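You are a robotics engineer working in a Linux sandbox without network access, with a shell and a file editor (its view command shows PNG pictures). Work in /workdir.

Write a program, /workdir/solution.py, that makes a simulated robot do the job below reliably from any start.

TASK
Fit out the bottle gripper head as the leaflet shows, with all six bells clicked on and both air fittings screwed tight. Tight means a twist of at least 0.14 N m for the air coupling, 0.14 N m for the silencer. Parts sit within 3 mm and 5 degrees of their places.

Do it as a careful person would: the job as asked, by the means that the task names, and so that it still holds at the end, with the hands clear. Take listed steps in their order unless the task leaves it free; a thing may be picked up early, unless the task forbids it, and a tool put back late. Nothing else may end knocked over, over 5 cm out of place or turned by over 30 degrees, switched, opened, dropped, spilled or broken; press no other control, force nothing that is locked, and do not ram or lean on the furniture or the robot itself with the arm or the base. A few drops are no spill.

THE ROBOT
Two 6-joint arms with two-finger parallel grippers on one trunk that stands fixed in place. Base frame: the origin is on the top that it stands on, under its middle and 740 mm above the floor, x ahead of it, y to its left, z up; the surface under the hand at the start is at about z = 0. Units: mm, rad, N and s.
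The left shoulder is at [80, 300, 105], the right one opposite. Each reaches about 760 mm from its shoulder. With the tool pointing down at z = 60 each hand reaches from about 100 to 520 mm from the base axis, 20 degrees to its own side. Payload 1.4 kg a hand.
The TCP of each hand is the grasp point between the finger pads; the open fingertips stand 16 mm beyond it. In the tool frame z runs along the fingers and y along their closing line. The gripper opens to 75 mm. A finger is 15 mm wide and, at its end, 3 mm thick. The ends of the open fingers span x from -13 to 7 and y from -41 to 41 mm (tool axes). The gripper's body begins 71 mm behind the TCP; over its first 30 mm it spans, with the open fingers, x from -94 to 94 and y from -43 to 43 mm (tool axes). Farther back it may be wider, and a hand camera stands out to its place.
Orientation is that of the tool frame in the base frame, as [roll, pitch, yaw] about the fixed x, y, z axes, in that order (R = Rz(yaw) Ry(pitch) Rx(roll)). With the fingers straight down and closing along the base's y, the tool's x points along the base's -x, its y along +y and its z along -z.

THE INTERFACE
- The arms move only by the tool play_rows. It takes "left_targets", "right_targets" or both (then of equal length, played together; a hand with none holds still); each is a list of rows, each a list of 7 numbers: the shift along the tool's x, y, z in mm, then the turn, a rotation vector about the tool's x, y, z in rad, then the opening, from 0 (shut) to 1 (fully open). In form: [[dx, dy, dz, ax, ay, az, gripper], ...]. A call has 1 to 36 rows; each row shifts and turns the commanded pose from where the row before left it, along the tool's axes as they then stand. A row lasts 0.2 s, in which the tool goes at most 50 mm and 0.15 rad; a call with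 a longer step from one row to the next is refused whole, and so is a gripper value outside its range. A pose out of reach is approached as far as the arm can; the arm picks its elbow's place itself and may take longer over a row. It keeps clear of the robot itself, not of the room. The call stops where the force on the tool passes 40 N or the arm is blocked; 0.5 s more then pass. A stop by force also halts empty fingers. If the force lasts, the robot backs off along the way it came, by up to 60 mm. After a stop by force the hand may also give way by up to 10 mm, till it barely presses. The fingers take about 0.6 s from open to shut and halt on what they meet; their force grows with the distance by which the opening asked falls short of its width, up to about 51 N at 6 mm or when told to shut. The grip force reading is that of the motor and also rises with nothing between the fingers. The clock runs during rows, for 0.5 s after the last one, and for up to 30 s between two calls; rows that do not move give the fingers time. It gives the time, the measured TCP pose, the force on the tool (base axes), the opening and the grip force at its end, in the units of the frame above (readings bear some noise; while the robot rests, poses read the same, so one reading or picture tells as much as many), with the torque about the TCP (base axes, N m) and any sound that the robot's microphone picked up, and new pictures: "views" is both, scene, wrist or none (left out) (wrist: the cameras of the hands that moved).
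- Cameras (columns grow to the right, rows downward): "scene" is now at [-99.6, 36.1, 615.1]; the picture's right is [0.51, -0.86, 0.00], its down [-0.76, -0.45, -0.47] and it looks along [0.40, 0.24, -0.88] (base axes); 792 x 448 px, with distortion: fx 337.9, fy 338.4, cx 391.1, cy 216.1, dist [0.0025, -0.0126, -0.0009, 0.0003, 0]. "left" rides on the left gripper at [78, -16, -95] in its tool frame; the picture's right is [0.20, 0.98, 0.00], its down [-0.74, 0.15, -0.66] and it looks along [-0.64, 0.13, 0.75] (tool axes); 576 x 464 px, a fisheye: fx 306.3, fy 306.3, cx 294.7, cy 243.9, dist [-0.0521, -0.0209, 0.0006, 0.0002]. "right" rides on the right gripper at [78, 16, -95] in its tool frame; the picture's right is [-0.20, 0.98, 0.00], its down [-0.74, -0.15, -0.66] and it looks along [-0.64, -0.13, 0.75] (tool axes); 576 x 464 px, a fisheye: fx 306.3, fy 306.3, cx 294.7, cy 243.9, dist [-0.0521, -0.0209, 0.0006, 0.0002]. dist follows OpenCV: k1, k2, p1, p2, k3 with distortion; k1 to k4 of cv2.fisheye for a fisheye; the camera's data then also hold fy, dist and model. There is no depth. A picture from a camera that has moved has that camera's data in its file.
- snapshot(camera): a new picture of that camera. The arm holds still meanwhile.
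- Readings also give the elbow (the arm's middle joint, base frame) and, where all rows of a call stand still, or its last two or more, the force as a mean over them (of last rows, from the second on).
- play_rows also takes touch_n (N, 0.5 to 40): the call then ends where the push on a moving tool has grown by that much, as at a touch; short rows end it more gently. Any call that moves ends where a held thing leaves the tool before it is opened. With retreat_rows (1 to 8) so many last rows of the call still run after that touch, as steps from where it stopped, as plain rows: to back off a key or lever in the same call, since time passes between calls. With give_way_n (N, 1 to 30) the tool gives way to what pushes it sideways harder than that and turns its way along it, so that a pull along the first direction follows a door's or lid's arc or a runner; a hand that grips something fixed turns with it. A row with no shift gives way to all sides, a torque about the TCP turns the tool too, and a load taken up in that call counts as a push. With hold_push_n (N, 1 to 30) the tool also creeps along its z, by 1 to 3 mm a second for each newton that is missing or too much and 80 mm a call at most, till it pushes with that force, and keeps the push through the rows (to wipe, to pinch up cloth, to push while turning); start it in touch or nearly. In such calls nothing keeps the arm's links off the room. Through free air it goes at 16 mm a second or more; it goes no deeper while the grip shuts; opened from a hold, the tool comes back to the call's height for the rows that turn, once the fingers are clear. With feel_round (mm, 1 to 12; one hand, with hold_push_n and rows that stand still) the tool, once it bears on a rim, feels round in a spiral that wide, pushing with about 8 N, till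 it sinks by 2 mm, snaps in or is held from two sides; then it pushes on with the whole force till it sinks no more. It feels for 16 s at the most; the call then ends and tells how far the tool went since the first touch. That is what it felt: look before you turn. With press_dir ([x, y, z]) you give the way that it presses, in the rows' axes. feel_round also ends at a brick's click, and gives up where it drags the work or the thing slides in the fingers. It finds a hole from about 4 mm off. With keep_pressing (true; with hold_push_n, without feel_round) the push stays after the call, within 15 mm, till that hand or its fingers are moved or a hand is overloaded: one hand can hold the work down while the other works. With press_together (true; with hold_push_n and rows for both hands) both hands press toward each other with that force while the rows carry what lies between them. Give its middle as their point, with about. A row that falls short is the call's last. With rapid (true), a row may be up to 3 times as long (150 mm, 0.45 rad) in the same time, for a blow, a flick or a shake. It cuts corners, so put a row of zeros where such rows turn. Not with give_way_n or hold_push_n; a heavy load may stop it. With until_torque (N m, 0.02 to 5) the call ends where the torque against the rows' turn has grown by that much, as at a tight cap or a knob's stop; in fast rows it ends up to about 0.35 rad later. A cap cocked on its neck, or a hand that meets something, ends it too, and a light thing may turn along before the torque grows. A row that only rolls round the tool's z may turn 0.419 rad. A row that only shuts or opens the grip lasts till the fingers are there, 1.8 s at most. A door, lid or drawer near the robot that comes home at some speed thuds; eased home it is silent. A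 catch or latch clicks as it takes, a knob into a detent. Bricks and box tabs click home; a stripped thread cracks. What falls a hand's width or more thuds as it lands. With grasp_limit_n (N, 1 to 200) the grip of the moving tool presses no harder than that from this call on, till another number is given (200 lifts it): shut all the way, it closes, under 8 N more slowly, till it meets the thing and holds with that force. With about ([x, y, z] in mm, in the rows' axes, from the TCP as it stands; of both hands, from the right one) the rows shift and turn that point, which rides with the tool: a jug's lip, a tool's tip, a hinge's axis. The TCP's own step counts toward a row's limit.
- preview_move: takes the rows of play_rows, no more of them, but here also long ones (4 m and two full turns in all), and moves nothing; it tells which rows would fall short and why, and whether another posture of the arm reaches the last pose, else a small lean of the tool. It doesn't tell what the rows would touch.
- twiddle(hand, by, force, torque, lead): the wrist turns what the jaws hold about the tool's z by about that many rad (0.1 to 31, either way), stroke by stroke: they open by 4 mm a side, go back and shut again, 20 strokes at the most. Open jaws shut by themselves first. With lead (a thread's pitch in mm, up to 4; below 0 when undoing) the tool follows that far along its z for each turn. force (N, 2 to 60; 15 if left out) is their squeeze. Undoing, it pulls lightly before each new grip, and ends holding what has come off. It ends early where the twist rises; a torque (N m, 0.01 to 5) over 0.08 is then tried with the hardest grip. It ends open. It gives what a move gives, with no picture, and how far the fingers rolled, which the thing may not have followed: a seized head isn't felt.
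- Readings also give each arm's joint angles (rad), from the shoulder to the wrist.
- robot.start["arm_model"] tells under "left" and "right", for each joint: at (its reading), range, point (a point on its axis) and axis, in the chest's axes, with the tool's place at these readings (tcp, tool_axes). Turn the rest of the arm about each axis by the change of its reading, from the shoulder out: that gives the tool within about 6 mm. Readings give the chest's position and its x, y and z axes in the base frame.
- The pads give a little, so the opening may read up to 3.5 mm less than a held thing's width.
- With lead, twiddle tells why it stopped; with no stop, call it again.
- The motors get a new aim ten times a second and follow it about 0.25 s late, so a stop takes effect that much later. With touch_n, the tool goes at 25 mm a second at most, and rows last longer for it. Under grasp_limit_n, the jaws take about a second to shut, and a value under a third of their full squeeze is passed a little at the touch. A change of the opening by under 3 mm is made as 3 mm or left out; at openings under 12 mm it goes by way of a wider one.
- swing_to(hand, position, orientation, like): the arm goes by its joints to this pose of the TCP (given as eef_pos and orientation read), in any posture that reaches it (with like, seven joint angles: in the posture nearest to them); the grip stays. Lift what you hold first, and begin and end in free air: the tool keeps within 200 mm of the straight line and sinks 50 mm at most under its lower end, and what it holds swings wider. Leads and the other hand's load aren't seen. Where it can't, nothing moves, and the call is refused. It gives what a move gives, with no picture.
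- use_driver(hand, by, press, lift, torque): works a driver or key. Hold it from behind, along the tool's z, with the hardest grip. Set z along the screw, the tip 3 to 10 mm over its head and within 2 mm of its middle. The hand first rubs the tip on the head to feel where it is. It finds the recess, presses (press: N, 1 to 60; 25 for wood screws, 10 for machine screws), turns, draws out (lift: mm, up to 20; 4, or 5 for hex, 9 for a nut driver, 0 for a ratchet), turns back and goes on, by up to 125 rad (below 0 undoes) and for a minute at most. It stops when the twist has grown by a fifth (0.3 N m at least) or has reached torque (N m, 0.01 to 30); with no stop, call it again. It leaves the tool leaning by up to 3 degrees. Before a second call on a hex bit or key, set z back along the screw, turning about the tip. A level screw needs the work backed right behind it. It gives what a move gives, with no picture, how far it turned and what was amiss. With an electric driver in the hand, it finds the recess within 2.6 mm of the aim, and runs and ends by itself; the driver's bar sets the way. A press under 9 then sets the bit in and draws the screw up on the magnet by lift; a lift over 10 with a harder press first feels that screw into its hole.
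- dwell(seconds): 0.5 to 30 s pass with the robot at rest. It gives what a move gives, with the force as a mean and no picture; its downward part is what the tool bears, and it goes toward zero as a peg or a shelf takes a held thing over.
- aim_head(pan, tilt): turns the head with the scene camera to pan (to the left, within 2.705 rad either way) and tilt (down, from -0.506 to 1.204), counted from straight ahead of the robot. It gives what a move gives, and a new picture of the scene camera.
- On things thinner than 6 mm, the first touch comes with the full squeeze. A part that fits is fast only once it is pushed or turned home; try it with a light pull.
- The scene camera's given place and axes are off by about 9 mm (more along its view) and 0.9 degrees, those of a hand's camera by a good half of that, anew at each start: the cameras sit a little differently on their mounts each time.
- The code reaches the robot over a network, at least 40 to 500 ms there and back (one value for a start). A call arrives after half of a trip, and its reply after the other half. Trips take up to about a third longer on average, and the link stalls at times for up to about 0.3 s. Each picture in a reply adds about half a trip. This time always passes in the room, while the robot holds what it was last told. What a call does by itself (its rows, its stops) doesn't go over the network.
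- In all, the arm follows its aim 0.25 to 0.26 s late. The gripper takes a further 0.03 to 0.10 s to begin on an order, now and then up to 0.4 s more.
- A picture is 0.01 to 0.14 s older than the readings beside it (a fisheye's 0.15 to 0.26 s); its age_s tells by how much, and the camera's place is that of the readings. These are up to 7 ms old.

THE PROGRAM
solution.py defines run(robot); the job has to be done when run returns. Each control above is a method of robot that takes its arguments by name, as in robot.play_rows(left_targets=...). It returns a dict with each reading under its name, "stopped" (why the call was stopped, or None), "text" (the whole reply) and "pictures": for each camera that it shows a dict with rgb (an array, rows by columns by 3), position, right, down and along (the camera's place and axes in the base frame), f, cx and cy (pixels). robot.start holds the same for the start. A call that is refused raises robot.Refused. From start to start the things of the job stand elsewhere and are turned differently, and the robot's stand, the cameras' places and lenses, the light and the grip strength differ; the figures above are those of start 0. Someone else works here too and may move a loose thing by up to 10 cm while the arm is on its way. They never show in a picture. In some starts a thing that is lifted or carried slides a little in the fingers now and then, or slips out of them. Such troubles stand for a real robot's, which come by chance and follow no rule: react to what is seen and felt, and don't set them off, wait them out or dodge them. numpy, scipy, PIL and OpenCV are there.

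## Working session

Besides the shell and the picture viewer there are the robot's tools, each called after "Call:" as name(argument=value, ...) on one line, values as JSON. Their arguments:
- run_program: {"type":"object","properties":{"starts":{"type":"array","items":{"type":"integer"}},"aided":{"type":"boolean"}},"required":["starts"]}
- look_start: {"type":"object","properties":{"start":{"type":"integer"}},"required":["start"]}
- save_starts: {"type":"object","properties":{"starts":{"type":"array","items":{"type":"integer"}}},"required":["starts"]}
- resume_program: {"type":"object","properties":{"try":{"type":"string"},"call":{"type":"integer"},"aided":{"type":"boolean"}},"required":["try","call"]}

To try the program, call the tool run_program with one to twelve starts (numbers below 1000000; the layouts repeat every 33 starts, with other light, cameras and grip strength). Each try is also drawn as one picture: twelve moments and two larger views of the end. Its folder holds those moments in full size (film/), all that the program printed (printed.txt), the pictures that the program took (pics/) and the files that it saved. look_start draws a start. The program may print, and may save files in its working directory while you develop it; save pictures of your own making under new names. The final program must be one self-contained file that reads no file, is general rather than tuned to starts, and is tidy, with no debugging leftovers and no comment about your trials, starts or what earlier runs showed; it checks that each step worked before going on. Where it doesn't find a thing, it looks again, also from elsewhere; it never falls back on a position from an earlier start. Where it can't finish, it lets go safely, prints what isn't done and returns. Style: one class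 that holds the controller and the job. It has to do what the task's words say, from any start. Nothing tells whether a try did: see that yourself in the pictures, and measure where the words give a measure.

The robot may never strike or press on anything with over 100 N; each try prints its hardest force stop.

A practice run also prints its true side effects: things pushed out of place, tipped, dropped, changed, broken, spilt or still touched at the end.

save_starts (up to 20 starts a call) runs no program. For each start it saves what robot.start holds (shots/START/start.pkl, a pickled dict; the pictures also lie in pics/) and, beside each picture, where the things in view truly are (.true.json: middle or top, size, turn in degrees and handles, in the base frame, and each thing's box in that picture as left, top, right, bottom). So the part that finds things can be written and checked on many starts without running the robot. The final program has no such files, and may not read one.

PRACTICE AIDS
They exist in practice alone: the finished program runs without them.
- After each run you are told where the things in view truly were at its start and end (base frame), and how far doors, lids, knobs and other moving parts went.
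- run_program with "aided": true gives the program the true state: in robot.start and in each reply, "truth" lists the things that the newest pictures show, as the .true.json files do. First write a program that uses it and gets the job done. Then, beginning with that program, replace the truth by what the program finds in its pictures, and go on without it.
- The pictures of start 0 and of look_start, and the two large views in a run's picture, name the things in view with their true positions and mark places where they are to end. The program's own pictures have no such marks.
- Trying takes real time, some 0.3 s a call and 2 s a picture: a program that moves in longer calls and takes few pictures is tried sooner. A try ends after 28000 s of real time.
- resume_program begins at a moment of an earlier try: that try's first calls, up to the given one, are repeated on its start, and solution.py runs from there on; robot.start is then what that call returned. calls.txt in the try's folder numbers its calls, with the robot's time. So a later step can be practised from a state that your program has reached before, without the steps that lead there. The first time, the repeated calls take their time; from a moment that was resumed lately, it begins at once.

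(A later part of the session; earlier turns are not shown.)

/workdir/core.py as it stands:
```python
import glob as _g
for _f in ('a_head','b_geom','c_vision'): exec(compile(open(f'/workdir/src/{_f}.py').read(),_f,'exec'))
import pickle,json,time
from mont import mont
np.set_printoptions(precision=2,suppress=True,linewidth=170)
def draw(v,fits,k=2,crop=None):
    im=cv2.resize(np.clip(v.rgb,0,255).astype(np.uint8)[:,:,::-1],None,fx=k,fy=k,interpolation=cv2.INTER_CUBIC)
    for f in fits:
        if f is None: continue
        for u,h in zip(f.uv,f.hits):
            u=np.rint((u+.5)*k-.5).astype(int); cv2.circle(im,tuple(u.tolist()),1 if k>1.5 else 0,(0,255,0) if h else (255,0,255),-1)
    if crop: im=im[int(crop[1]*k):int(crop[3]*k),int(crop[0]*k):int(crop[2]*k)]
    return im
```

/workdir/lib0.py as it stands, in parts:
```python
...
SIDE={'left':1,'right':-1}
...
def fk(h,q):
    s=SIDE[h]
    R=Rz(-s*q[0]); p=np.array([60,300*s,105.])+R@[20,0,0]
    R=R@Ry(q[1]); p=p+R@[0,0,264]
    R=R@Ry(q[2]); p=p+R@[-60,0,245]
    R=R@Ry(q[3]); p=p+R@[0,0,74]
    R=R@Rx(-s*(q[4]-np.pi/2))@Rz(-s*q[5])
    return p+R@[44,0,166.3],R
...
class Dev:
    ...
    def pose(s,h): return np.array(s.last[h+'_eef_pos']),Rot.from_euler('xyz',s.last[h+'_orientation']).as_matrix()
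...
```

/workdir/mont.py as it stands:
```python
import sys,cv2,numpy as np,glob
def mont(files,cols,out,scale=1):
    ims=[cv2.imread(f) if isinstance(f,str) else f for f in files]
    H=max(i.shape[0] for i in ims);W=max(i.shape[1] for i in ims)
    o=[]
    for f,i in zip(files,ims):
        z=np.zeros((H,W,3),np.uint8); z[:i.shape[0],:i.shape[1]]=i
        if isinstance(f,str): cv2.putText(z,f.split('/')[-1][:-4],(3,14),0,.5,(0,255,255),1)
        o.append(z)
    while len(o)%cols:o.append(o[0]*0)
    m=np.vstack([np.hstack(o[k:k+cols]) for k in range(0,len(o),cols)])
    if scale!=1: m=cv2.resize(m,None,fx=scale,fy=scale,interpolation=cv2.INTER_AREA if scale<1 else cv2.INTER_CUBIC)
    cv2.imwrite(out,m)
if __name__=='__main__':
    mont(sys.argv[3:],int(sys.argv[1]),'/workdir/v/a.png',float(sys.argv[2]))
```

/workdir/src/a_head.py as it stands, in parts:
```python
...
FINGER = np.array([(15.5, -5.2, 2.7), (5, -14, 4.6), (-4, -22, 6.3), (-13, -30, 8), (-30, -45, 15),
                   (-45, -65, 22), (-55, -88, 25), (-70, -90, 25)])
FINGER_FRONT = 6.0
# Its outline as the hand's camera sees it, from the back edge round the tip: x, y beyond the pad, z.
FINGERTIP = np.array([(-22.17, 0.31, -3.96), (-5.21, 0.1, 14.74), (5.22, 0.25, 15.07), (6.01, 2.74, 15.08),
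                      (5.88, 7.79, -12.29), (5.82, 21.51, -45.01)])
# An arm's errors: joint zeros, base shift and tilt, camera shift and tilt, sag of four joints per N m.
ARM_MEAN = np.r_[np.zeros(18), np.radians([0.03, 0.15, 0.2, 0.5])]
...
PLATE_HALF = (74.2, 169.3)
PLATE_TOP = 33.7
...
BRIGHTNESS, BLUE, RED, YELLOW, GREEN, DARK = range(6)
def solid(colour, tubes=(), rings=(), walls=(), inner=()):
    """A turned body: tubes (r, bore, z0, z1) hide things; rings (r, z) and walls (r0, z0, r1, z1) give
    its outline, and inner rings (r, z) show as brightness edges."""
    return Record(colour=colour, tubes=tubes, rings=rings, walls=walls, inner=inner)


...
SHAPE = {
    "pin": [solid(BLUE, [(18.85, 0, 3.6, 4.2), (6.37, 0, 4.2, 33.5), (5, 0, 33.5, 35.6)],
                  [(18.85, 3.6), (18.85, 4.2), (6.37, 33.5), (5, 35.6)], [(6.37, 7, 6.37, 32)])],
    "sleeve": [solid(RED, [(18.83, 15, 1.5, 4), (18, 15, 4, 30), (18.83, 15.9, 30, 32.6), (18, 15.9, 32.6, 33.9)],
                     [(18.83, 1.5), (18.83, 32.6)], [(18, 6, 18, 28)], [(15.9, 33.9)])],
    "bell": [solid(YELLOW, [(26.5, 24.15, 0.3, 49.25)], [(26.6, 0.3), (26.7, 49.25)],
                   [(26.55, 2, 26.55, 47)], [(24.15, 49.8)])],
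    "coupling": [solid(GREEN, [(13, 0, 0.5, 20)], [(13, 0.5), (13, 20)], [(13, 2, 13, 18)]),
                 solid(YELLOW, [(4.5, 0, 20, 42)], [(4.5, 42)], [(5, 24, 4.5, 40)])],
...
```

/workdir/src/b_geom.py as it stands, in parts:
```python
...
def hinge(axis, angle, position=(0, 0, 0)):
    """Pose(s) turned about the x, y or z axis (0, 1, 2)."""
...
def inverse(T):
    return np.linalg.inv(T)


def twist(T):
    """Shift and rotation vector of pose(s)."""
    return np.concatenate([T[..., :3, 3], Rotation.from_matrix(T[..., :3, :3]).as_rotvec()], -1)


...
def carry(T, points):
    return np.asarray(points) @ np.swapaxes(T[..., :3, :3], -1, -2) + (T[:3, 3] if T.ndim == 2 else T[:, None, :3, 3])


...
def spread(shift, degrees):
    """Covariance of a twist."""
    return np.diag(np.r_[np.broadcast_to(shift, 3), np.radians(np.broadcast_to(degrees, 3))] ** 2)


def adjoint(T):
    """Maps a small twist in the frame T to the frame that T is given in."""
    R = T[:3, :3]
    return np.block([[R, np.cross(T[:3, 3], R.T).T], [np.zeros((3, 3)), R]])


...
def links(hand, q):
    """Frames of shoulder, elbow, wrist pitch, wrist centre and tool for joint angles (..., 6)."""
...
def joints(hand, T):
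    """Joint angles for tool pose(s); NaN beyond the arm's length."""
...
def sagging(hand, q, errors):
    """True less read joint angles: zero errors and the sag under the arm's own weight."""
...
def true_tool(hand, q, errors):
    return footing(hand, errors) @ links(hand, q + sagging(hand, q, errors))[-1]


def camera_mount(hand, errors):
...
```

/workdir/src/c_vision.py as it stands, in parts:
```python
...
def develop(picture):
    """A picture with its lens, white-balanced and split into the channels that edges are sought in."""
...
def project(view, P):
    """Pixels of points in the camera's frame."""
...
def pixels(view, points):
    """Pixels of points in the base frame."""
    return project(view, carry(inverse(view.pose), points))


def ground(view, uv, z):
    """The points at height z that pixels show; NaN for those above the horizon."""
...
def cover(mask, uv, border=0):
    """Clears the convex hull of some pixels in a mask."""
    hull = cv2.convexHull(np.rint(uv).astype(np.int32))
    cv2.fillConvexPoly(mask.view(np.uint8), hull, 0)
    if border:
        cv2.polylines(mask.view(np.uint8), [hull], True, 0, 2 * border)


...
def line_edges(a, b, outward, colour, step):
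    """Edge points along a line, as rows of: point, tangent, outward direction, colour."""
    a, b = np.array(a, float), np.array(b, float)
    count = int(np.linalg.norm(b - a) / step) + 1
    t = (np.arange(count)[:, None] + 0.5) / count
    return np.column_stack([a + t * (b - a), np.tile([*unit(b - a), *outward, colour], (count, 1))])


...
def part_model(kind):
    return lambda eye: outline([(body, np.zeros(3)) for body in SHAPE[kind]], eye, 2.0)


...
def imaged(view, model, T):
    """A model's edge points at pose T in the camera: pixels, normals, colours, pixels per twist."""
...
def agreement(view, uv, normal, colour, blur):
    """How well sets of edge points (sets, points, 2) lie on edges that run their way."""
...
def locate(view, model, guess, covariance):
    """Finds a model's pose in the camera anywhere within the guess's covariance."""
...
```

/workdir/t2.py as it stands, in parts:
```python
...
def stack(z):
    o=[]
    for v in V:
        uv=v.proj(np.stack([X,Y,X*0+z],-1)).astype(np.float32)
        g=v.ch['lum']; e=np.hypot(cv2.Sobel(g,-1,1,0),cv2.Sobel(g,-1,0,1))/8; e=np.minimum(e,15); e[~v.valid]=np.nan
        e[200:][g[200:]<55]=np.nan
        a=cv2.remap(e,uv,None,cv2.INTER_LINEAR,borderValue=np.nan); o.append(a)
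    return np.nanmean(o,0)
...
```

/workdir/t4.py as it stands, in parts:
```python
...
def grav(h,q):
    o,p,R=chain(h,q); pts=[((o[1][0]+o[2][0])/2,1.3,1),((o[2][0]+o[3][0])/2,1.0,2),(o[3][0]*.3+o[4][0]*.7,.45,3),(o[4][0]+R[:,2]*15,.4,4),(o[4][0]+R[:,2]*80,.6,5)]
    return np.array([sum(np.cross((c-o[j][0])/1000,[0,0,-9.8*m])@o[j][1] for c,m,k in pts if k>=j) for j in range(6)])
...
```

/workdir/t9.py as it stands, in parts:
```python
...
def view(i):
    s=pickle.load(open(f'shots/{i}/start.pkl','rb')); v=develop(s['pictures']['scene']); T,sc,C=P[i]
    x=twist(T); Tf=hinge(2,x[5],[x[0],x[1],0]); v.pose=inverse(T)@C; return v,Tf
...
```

View /workdir/v/a.png

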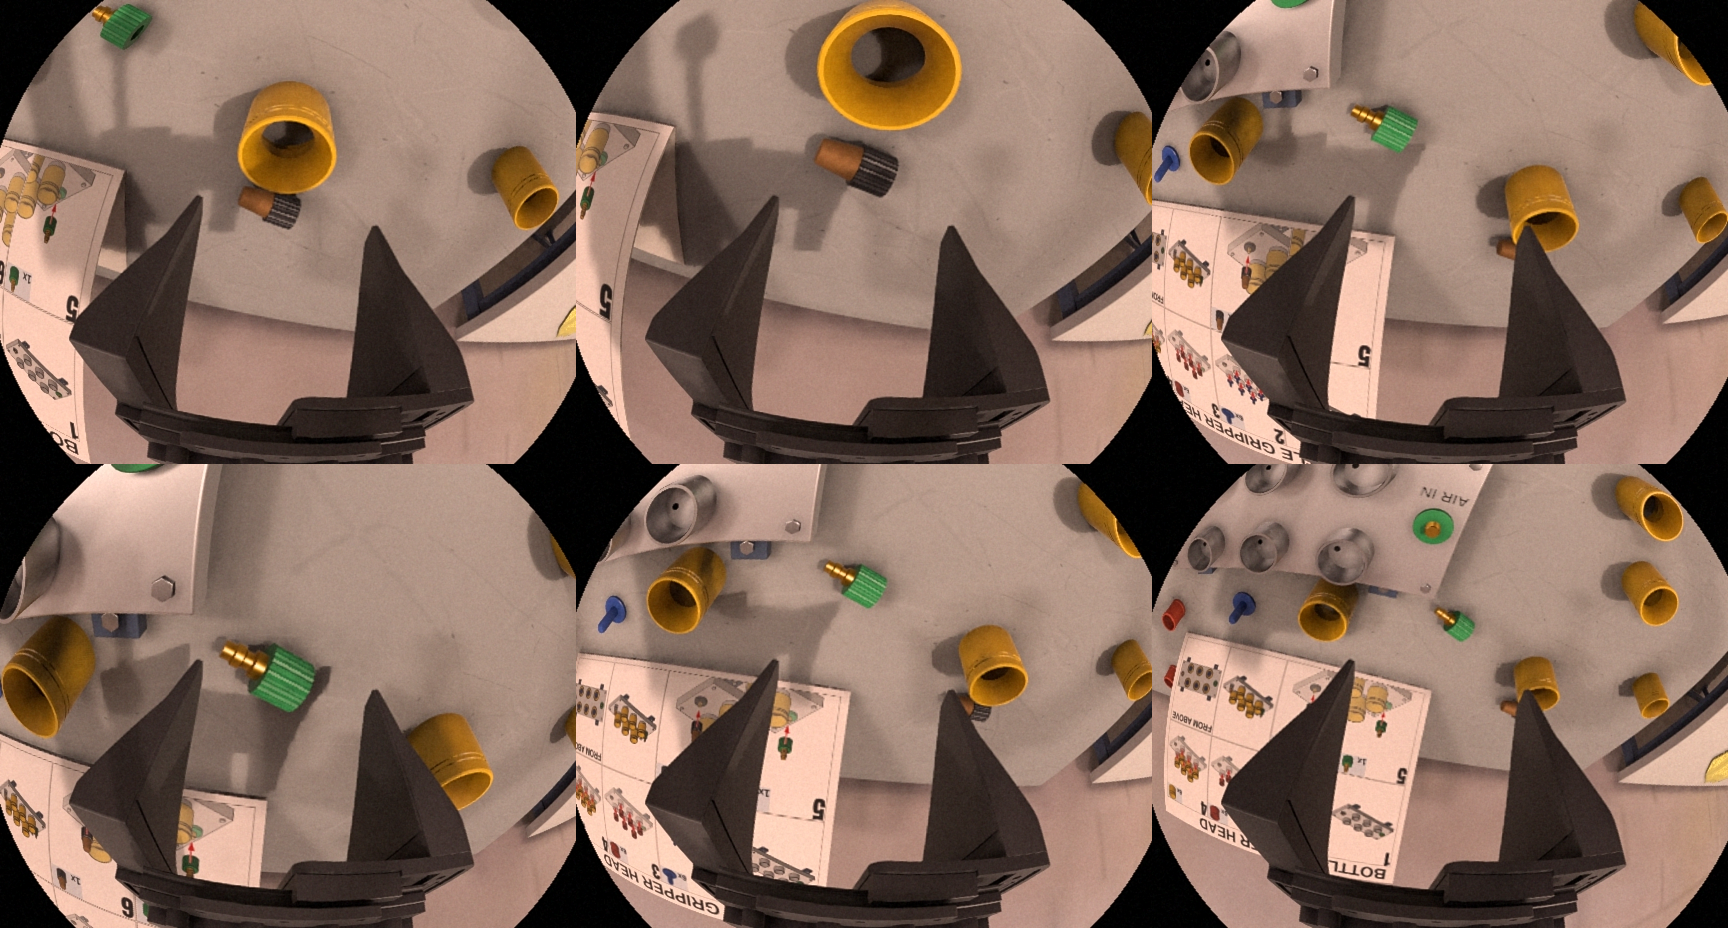

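View /workdir/v/b.png

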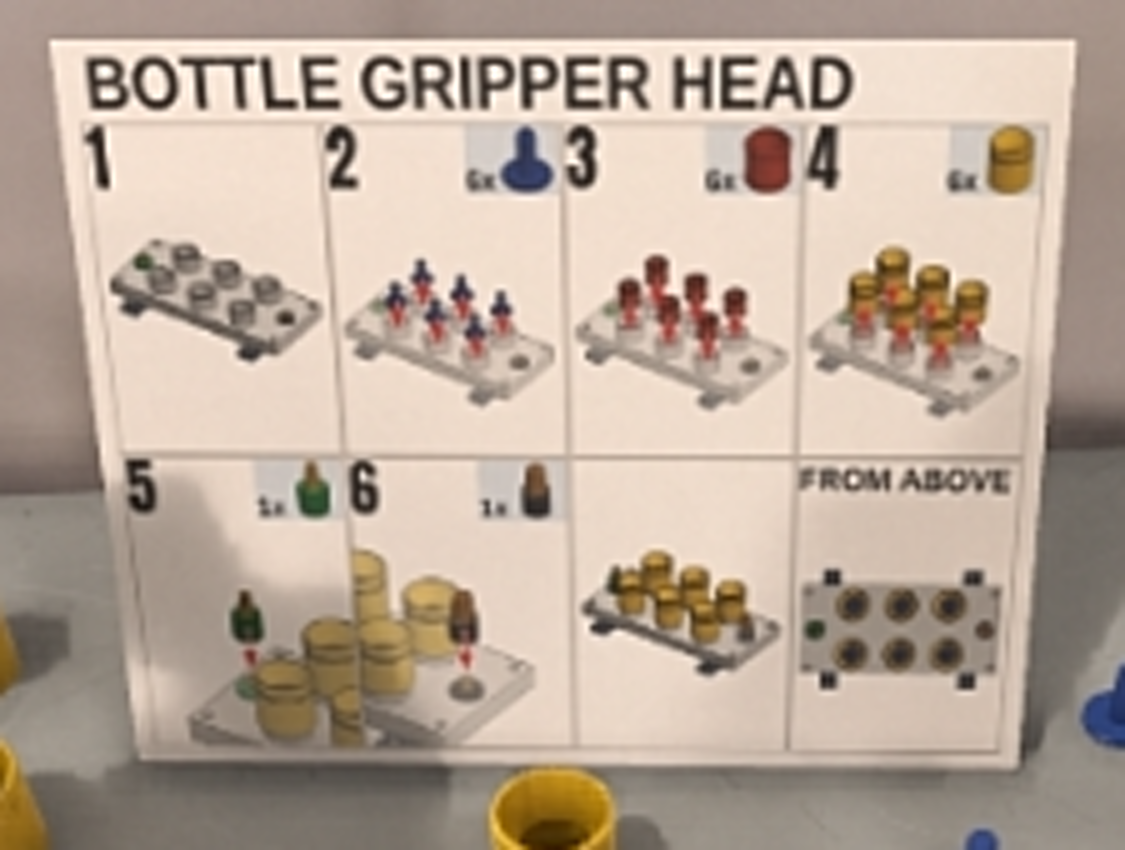

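```bash
cd /workdir && ls runs/005_start5/pics | head -8; cat runs/005_start5/pics/$(ls runs/005_start5/pics | grep json | sed -n 5p); cat > q2.py <<'E'
from core import *
import lib0
rng=np.random.default_rng(0)
for h in SIDE:
    q=rng.uniform([-1,0,.6,-1,.8,-2],[1,1,2,1.5,2.2,2],(5,6))
    T=links(h,q)[-1]
    print(abs(joints(h,T)-q).max(), max(abs(lib0.fk(h,a)[0]-t[:3,3]).max()+abs(lib0.fk(h,a)[1]-t[:3,:3]).max() for a,t in zip(q,T)))
import t4
e=np.zeros(22); e[18:]=1
print(sagging('right',q[0],e),t4.grav('right',q[0])); print(sagging('left',q[0],e),t4.grav('left',q[0]))
X={'left':np.r_[np.radians([0.26,0.69,-0.66,-0.26,1.37,-0.98]),-1.66,-2.65,-2.31,np.radians([-0.12,-1.32,-0.01]),0.73,3.32,4.92,np.radians([-0.12,0.1,-0.06]),np.radians([0.04,0.1,0.24,0.88])]}
L=pickle.load(open('runs/005_start5/log.pkl','rb'))
ims=[]
for i,c,z in ((13,(400,250),12),(14,(400,250),12),(15,(400,250),12),(9,(515,390),11),(10,(515,390),11),(11,(515,390),11)):
    l=L[i]; h='left'; v=develop(l['pic']); q=np.delete(l['read'][h+'_joint angles'],2)
    if i==13: print(inverse(links(h,q)[-1])@v.pose, camera_mount(h,ARM_MEAN))
    v.pose=true_tool(h,q,X[h])@camera_mount(h,X[h])
    A,B=np.meshgrid(np.arange(-40,40,.125),np.arange(-40,40,.125))
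    uv=pixels(v,np.stack([c[0]-B,c[1]-A,0*A+z],-1).reshape(-1,3)).reshape(640,640,2)
    im=cv2.remap(np.clip(v.rgb*1.2,0,255).astype(np.uint8)[:,:,::-1],uv.astype(np.float32),None,cv2.INTER_CUBIC)
    for a in range(0,640,80):
        for b in range(0,640,80): cv2.circle(im,(a,b),2,(255,0,0),-1)
    ims.append(im); print(v.pose[:3,3])
mont(ims,3,'v/a.png')
E
python3 q2.py
```

```text
000_left.json
000_left.png
000_right.json
000_right.png
000_scene.json
000_scene.png
002_right.json
002_right.png
{"position": [350.4, -290.8, 123.2], "right": [0.2048, 0.9779, 0.0428], "down": [0.5955, -0.1592, 0.7875], "along": [0.7769, -0.1358, -0.6148], "f": 306.3, "cx": 294.7, "cy": 243.9, "fy": 306.3, "dist": [-0.0521, -0.0209, 0.0006, 0.0002], "model": "fisheye", "age_s": 0.175}6.283185307179586 0.0
1.1102230246251565e-15 0.0
[0.   8.28 5.24 1.36 0.01 0.  ] [0.   8.29 5.25 1.36 0.01 0.  ]
[0.   8.28 5.24 1.36 0.01 0.  ] [0.   8.29 5.25 1.36 0.01 0.  ]
[[  0.2   -0.74  -0.64  76.38]
 [  0.98   0.15   0.13 -16.19]
 [  0.    -0.66   0.75 -95.99]
 [  0.     0.     0.     1.  ]] [[  0.2   -0.74  -0.64  78.  ]
 [  0.98   0.15   0.13 -16.  ]
 [ -0.    -0.66   0.75 -95.  ]
 [  0.     0.     0.     1.  ]]
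[303.52 277.45 191.32]
[329.05 246.67 134.19]
[305.49 246.84 207.84]
[367.61 350.45 182.61]
[376.23 353.2  152.62]
[427.54 362.57 156.79]
```

View /workdir/v/a.png

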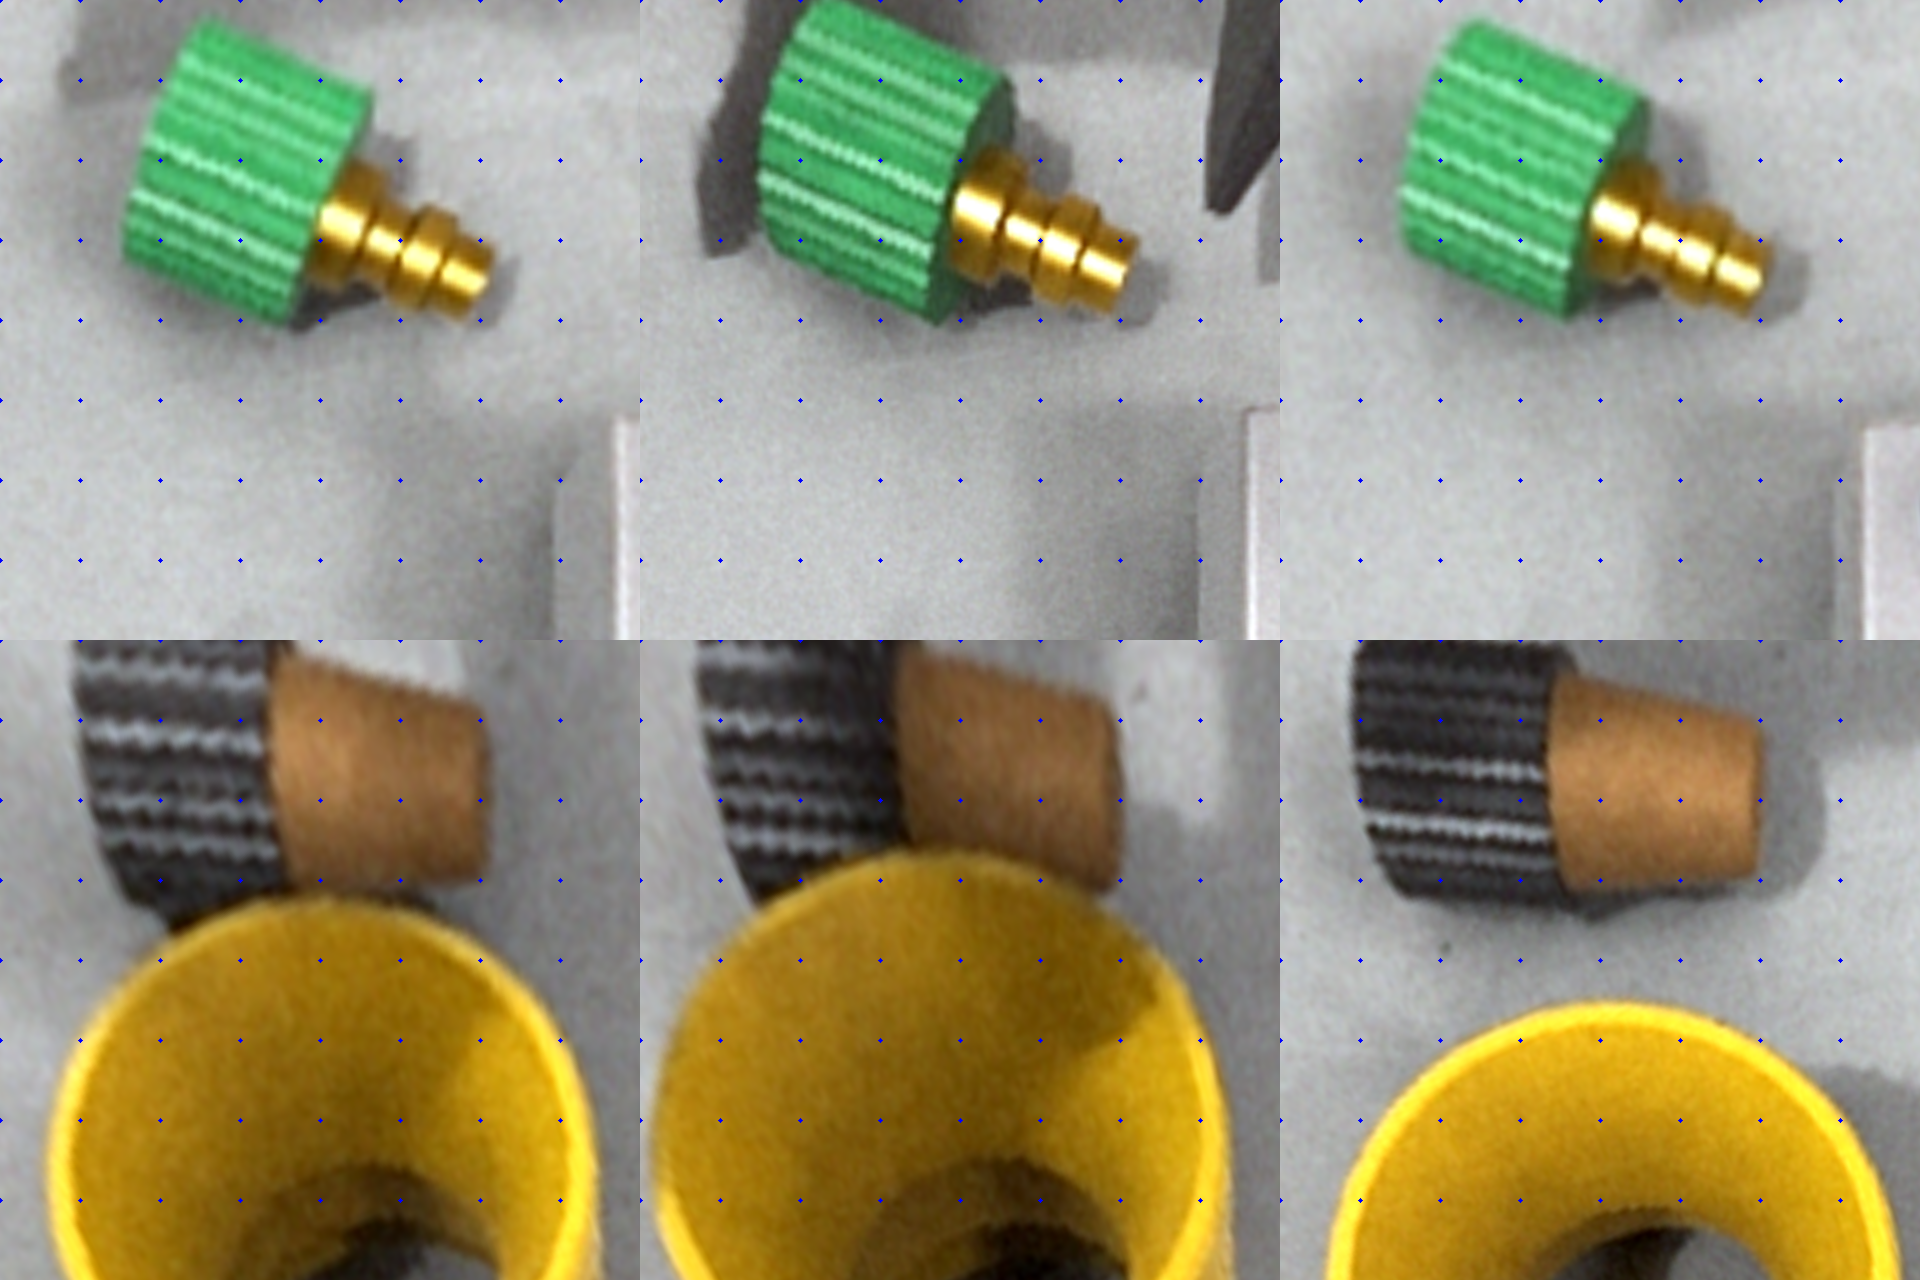

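View /workdir/runs/006_start5/film.png

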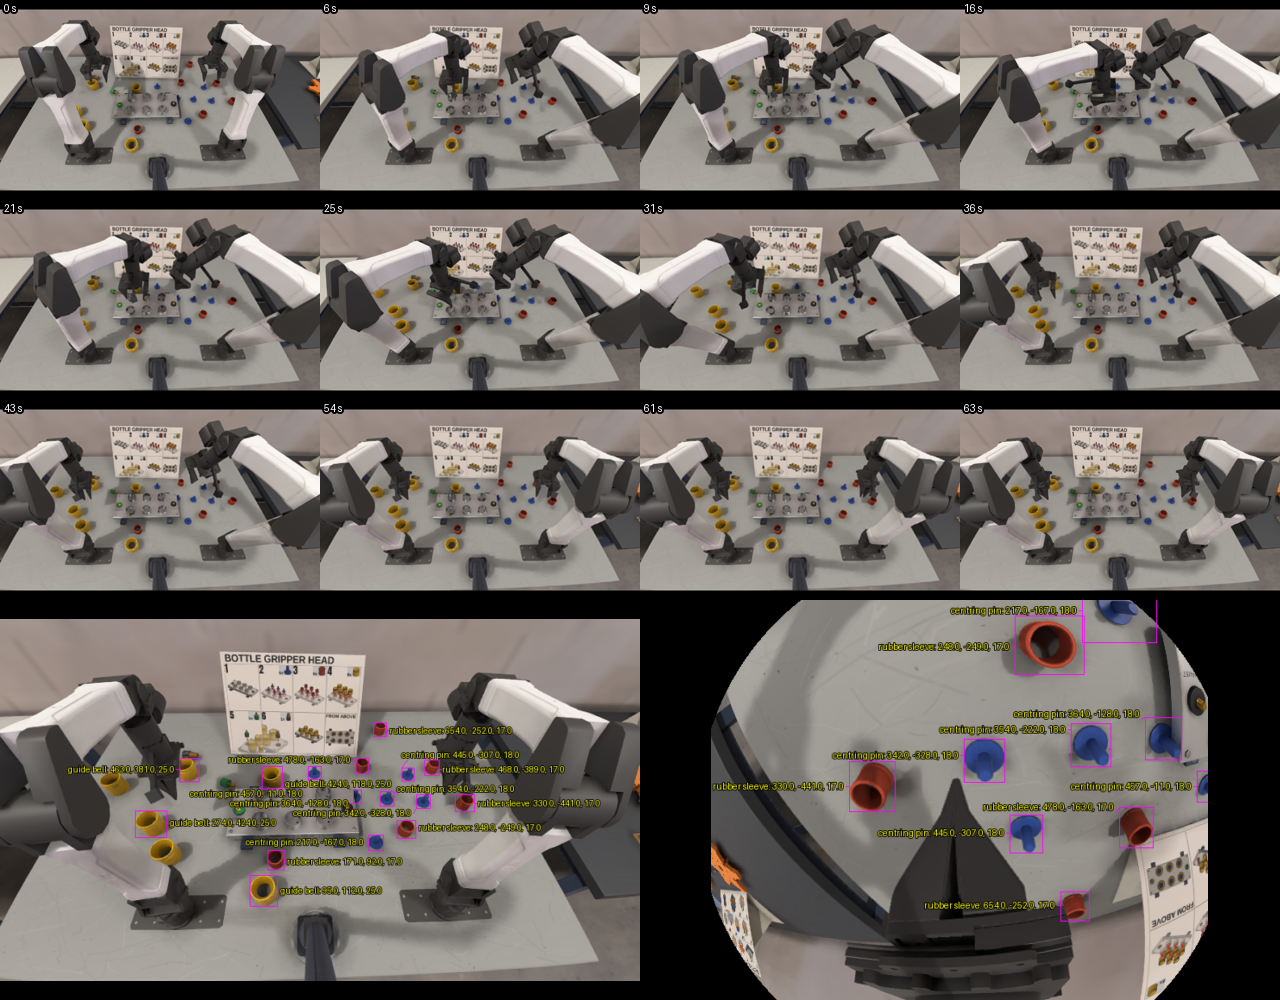

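```bash
cd /workdir && python3 - <<'E'
s=open('src/a_head.py').read()
i=s.index('    "coupling": [solid(GREEN')
s=s[:i]+'''    "coupling": [solid(GREEN, [(13.8, 0, 0.5, 21.7)], [(13.8, 0.5), (13.8, 21.7)], [(13.9, 2, 13.9, 20)]),
                 solid(YELLOW, [(6.5, 0, 22, 28), (4.3, 0, 28, 45.5), (5.5, 0, 35, 39)], [(4.3, 45.5)],
                       [(6.5, 23, 6.5, 27), (4.3, 29, 4.3, 34), (5.5, 35.5, 5.5, 38.5), (4.4, 40, 4.4, 44)])],
    "silencer": [solid(DARK, [(13.8, 0, 0.5, 21.7)], [(13.8, 0.5), (13.8, 21.7)], [(13.9, 2, 13.9, 20)]),
                 solid(RED, [(11, 0, 22, 23), (9.5, 0, 23, 34), (8.1, 0, 34, 47)], [(8.1, 47)], [(11, 24, 8.3, 45)])],
}


def part(**facts):
    """A kind of part: radius and height; the height and radius of its coloured mark; where, how wide and
    how hard it is gripped; its seat's height, and how far above that it comes clear; how it lies."""
    return Record(**facts)


PART = {
    "pin": part(radius=19, height=36, mark=(10, 13), grip=28, width=12.8, squeeze=30, seat=33.7, depth=25,
                lying=(1.97, 19.0)),
    "sleeve": part(radius=19, height=34, mark=(17, 20), grip=29, width=37.5, squeeze=6, seat=38, depth=32,
                   lying=(1.571, 19.0)),
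    "bell": part(radius=27, height=50, mark=(25, 29), grip=37, width=53.5, squeeze=200, seat=33.7, depth=39,
                 lying=(1.571, 27.0)),
    "coupling": part(radius=14, height=46, mark=(11, 14), grip=14, width=28, squeeze=30, seat=38.6, depth=12,
                     lying=(1.571, 14.0)),
    "silencer": part(radius=14, height=47, mark=(34, 11), grip=14, width=28, squeeze=30, seat=38.6, depth=12,
                     lying=(1.571, 14.0)),
}
LAYERS = ("pin", "sleeve", "bell")
# The leaflet stands behind the plate: half width, length, lean, and its usual place in the plate's frame.
LEAFLET_HALF, LEAFLET_LENGTH, LEAFLET_LEAN, LEAFLET_PLACE = 212.0, 301.0, 0.54, (243.0, 0.0, 0.0)

'''
s=s.replace('''FINGER_FRONT = 6.0
''','''FINGER_FRONT = 6.0
PAD = 8.0  # tool z of the point between the pads that a part is gripped at
CRUISE = 150.0  # height of the tool on its way
PARKED = np.array([-1.9, -0.3, 1.6, 1.3, 1.57, 0.0])
''')
open('src/a_head.py','w').write(s)
E
cat >> src/c_vision.py <<'E'
def leaflet_corners():
    return carry(hinge(1, LEAFLET_LEAN), [(0, y * LEAFLET_HALF, z * LEAFLET_LENGTH) for y, z in ((1, 1), (-1, 1), (-1, 0), (1, 0))])


def find_leaflet(view, plate):
    corners = leaflet_corners()
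    edges = np.vstack([line_edges(corners[k], corners[k - 1], (0, 0, 1), BRIGHTNESS, 5) for k in range(4)])
    return locate(view, lambda eye: edges, inverse(view.pose) @ plate @ pose(LEAFLET_PLACE), spread([25, 45, 1.5], [0.3, 1, 5]))


# ---------------------------------------------------------------- loose parts


def hoops(kind, inset=0.0):
    """For each tube of a part, the points round its two ends."""
    a = np.arange(12) * np.pi / 6
    return [np.vstack([np.column_stack([(r - inset) * np.cos(a), (r - inset) * np.sin(a), 0 * a + z]) for z in (z0, z1)])
            for body in SHAPE[kind] for r, _, z0, z1 in body.tubes]


def cover_part(mask, view, kind, T, border=2):
    for points in hoops(kind):
        cover(mask, pixels(view, carry(T, points)), border)


def cover_gripper(view, tool, width):
    """Takes the fingers and their housing out of a hand camera's picture."""
    for s in (1, -1):
        slices = [[(x, s * (width / 2 + y), z) for x, y in ((back, 0), (FINGER_FRONT, 0), (FINGER_FRONT, thickness))]
                  for z, back, thickness in FINGER]
        for lower, upper in zip(slices, slices[1:]):
            cover(view.free, pixels(view, carry(tool, lower + upper)), 2)
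    housing = [(x, y, z) for x in (-94, 12) for y in (-48, 48) for z in (-58, -100)]
    cover(view.free, pixels(view, carry(tool, housing)), 2)


def cover_balls(view, balls):
    P = carry(inverse(view.pose), balls[:, :3])
    for centre, uv, r in zip(P, project(view, P), balls[:, 3]):
        if centre[2] > r:
            cv2.circle(view.free.view(np.uint8), uv.astype(int).tolist(), int(view.focal[0] * r / centre[2]), 0, -1)


def tilt(T):
    return np.arccos(np.clip(T[..., 2, 2], -1, 1))


def on_table(T, slack):
    """Covariance of a part's pose when it rests on the table, so many mm from where it is thought to be."""
    A = adjoint(inverse(T - pose(T[:3, 3]) + np.eye(4)))
    return A @ spread([slack, slack, 1.5], [0.5, 0.5, 10]) @ A.T


def fit_part(view, kind, T, covariance):
    """A part's fit with its pose in the base frame, or None where its outline does not show."""
    fit = locate(view, part_model(kind), inverse(view.pose) @ T, covariance)
    if fit is None or fit.count < 0.4 * len(part_model(kind)(inverse(fit.pose)[:3, 3])):
        return None
    fit.pose = view.pose @ fit.pose
    return fit


def identify(view, kind, centre, slack):
    """The best fit of a part to a coloured patch: standing, or else lying or on its head."""
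    facts, model, to_camera = PART[kind], part_model(kind), inverse(view.pose)

    def over_patch(T):
        mark = carry(T, (0, 0, facts.mark[0]))
        return pose(ground(view, centre, mark[2])[0] - mark) @ T

    standing = fit_part(view, kind, over_patch(np.eye(4)), on_table(np.eye(4), slack))
    if standing and standing.score > 0.8 and kind in LAYERS:
        return standing
    nudges = np.array([(u, v) for u in range(-6, 7, 2) for v in range(-6, 7, 2)])[:, None]
    guesses = [hinge(2, yaw) @ hinge(1, facts.lying[0], (0, 0, facts.lying[1])) for yaw in np.arange(16) * np.pi / 8]
    guesses += [hinge(1, np.pi, (0, 0, facts.height))] * (kind == "pin")
    trials = []
    for T in map(over_patch, guesses):
        uv, normal, colour, _ = imaged(view, model, to_camera @ T)
        if len(uv) > 20:
            trials.append((agreement(view, uv + nudges, normal, colour, 2.5).max(), T))
    trials.sort(key=lambda trial: -trial[0])
    fits = [standing] + [fit_part(view, kind, T, on_table(T, slack)) for _, T in trials[:2]]
    return max(filter(None, fits), key=lambda fit: fit.score + 0.05 * (fit is standing and kind in LAYERS), default=None)


E
cat > src/d_room.py <<'E'
# ---------------------------------------------------------------- room to move


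def gripper_balls(hand, width):
    """Balls (x, y, z, r) in the tool's frame that fill the fingers, their housing and the camera."""
    balls = []
    for z, count in ((14, 3), (8, 3), (1, 4), (-8, 4), (-18, 4), (-30, 4), (-42, 4), (-55, 4)):
        back, thickness = (np.interp(-z, -FINGER[:, 0], FINGER[:, k]) for k in (1, 2))
        r = thickness / 2
        balls += [(x, s * (width / 2 + r), z, r) for x in np.linspace(back + r, FINGER_FRONT - r, count) for s in (1, -1)]
    balls += [(x, y, -84, 17) for x in np.linspace(-77, -4, 4) for y in (-29, 0, 29)]
    balls += [(x, -SIDE[hand] * y, z, r) for x, y, z, r in ((85, 16, -103, 18), (55, 11, -111, 12), (25, 6, -117, 12))]
    return np.array(balls + [(-44, 0, -130, 38), (-44, 0, -166, 40)], float)


def part_balls(kind):
    points = np.vstack([ring[::2] for ring in hoops(kind, 2.0)])
    return np.column_stack([points, np.full(len(points), 3.5)])


def moved(T, balls):
    centres = carry(T, balls[:, :3])
    return np.concatenate([centres, np.broadcast_to(balls[:, 3:], centres.shape[:-1] + (1,))], -1)


def arm_balls(hand, q, shares=(0.5, 0.75, 1.0)):
    """Balls (..., n, 4) along the forearm, at these shares of its length; negative ones on the upper arm."""
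    base, elbow, pitch = (T[..., :3, 3] for T in links(hand, q)[:3])
    centres = np.stack([elbow + abs(t) * ((pitch if t > 0 else base) - elbow) for t in shares], -2)
    return np.concatenate([centres, np.full(centres.shape[:-1] + (1,), 45.0)], -1)


def part_posts(kind, T):
    """Posts (x, y, r, top) that hold a part."""
    if tilt(T) < 0.3:
        tubes = [(0, 0, z1, r) for body in SHAPE[kind] for r, _, _, z1 in body.tubes]
        return moved(T, np.array(tubes, float))[:, [0, 1, 3, 2]]
    radius, height = PART[kind].radius, PART[kind].height
    posts = moved(T, np.array([(0, 0, z, radius + 2) for z in (0.15 * height, 0.5 * height, 0.85 * height)]))[:, [0, 1, 3, 2]]
    return posts + [0, 0, 0, radius]


def outside(*gaps):
    """Distance from a shape, given how far a point is beyond each of its faces; negative inside."""
    return np.sqrt(sum(np.maximum(gap, 0) ** 2 for gap in gaps)) + np.minimum(np.max(np.broadcast_arrays(*gaps), 0), 0)


def clearance(room, balls):
    """The least distance between each set of balls (sets, n, 4) and the things in the room. The table
    counts only for the large balls, since fingertips and parts are meant to come down to it."""
    balls = balls.astype(np.float32)
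    p, r = balls[..., :3], balls[..., 3]
    x, y, z = np.moveaxis(carry(inverse(room.plate), p), -1, 0)
    least = np.minimum(outside(abs(x) - PLATE_HALF[0], abs(y) - PLATE_HALF[1], z - PLATE_TOP), np.where(r > 5, z, 99))
    x, y, z = np.moveaxis(carry(inverse(room.leaflet), p), -1, 0)
    sine, cosine = np.sin(LEAFLET_LEAN), np.cos(LEAFLET_LEAN)
    least = np.minimum(least, np.max([z * sine - x * cosine, abs(y) - LEAFLET_HALF, z - LEAFLET_LENGTH * cosine,
                                      x - LEAFLET_LENGTH * sine - 30], 0) - 6)
    low, high = p.min((0, 1)) - 70, p.max((0, 1)) + 70
    for x, y, radius, top in room.posts.astype(np.float32):
        if low[0] - radius < x < high[0] + radius and low[1] - radius < y < high[1] + radius and top > low[2]:
            least = np.minimum(least, outside(np.hypot(p[..., 0] - x, p[..., 1] - y) - radius, p[..., 2] - top))
    for ball in room.balls.astype(np.float32):
        if ((low - ball[3] < ball[:3]) & (ball[:3] < high + ball[3])).all():
            least = np.minimum(least, np.linalg.norm(p - ball[:3], axis=-1) - ball[3] - 15)
    return (least - r).min(-1)


def leaning(yaw, lean):
    """Tool pose(s) with the pads' point at the origin, pointing down but for a lean toward yaw."""
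    return hinge(2, yaw) @ hinge(1, np.pi - np.asarray(lean)) @ pose((0, 0, -PAD))


def between(A, B, step, turn=0.13):
    """Poses along the straight way from A to B, without A."""
    spin = twist(inverse(A) @ B)[3:]
    count = int(max(np.linalg.norm(B[:3, 3] - A[:3, 3]) / step, np.linalg.norm(spin) / turn)) + 1
    share = np.arange(1, count + 1)[:, None] / count
    poses = A @ pose(turn=share * spin)
    poses[:, :3, 3] += share * (B[:3, 3] - A[:3, 3])
    return list(poses)


def joint_line(hand, a, b):
    """Joint angles along the straight way from a to b, a row apart, without a."""
    tools = links(hand, np.linspace(a, b, 21))[-1]
    steps = twist(inverse(tools[:-1]) @ tools[1:])
    count = int(20 * max(np.linalg.norm(steps[:, :3], axis=1).max() / 44, np.linalg.norm(steps[:, 3:], axis=1).max() / 0.135)) + 1
    return np.linspace(a, b, count + 1)[1:]


E
python3 - <<'E'
import sys; sys.path.insert(0,'/workdir')
s=open('/workdir/core.py').read().replace("'c_vision')","'c_vision','d_room')")
open('/workdir/core.py','w').write(s)
from core import *
for q in (PARKED,[-1.9,-.5,1.7,1.3,1.57,0],[-1.9,-.1,1.4,1.3,1.57,0]):
    print([T[:3,3] for T in links('left',np.array(q))])
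E
```

```text
[array([ 53.53, 318.93, 105.  ]), array([ 78.76, 245.1 , 357.21]), array([  7.63, 453.3 , 480.56]), array([ -4.71, 489.4 , 417.15]), array([-20.11, 534.89, 251.97])]
[array([ 53.53, 318.93, 105.  ]), array([ 94.45, 199.15, 336.68]), array([ 27.66, 394.67, 481.38]), array([ 13.34, 436.58, 422.1 ]), array([ -7.31, 497.44, 262.53])]
[array([ 53.53, 318.93, 105.  ]), array([ 62.05, 293.99, 367.68]), array([ -9.08, 502.19, 491.03]), array([-21.41, 538.29, 427.62]), array([-36.81, 583.78, 262.44])]
```

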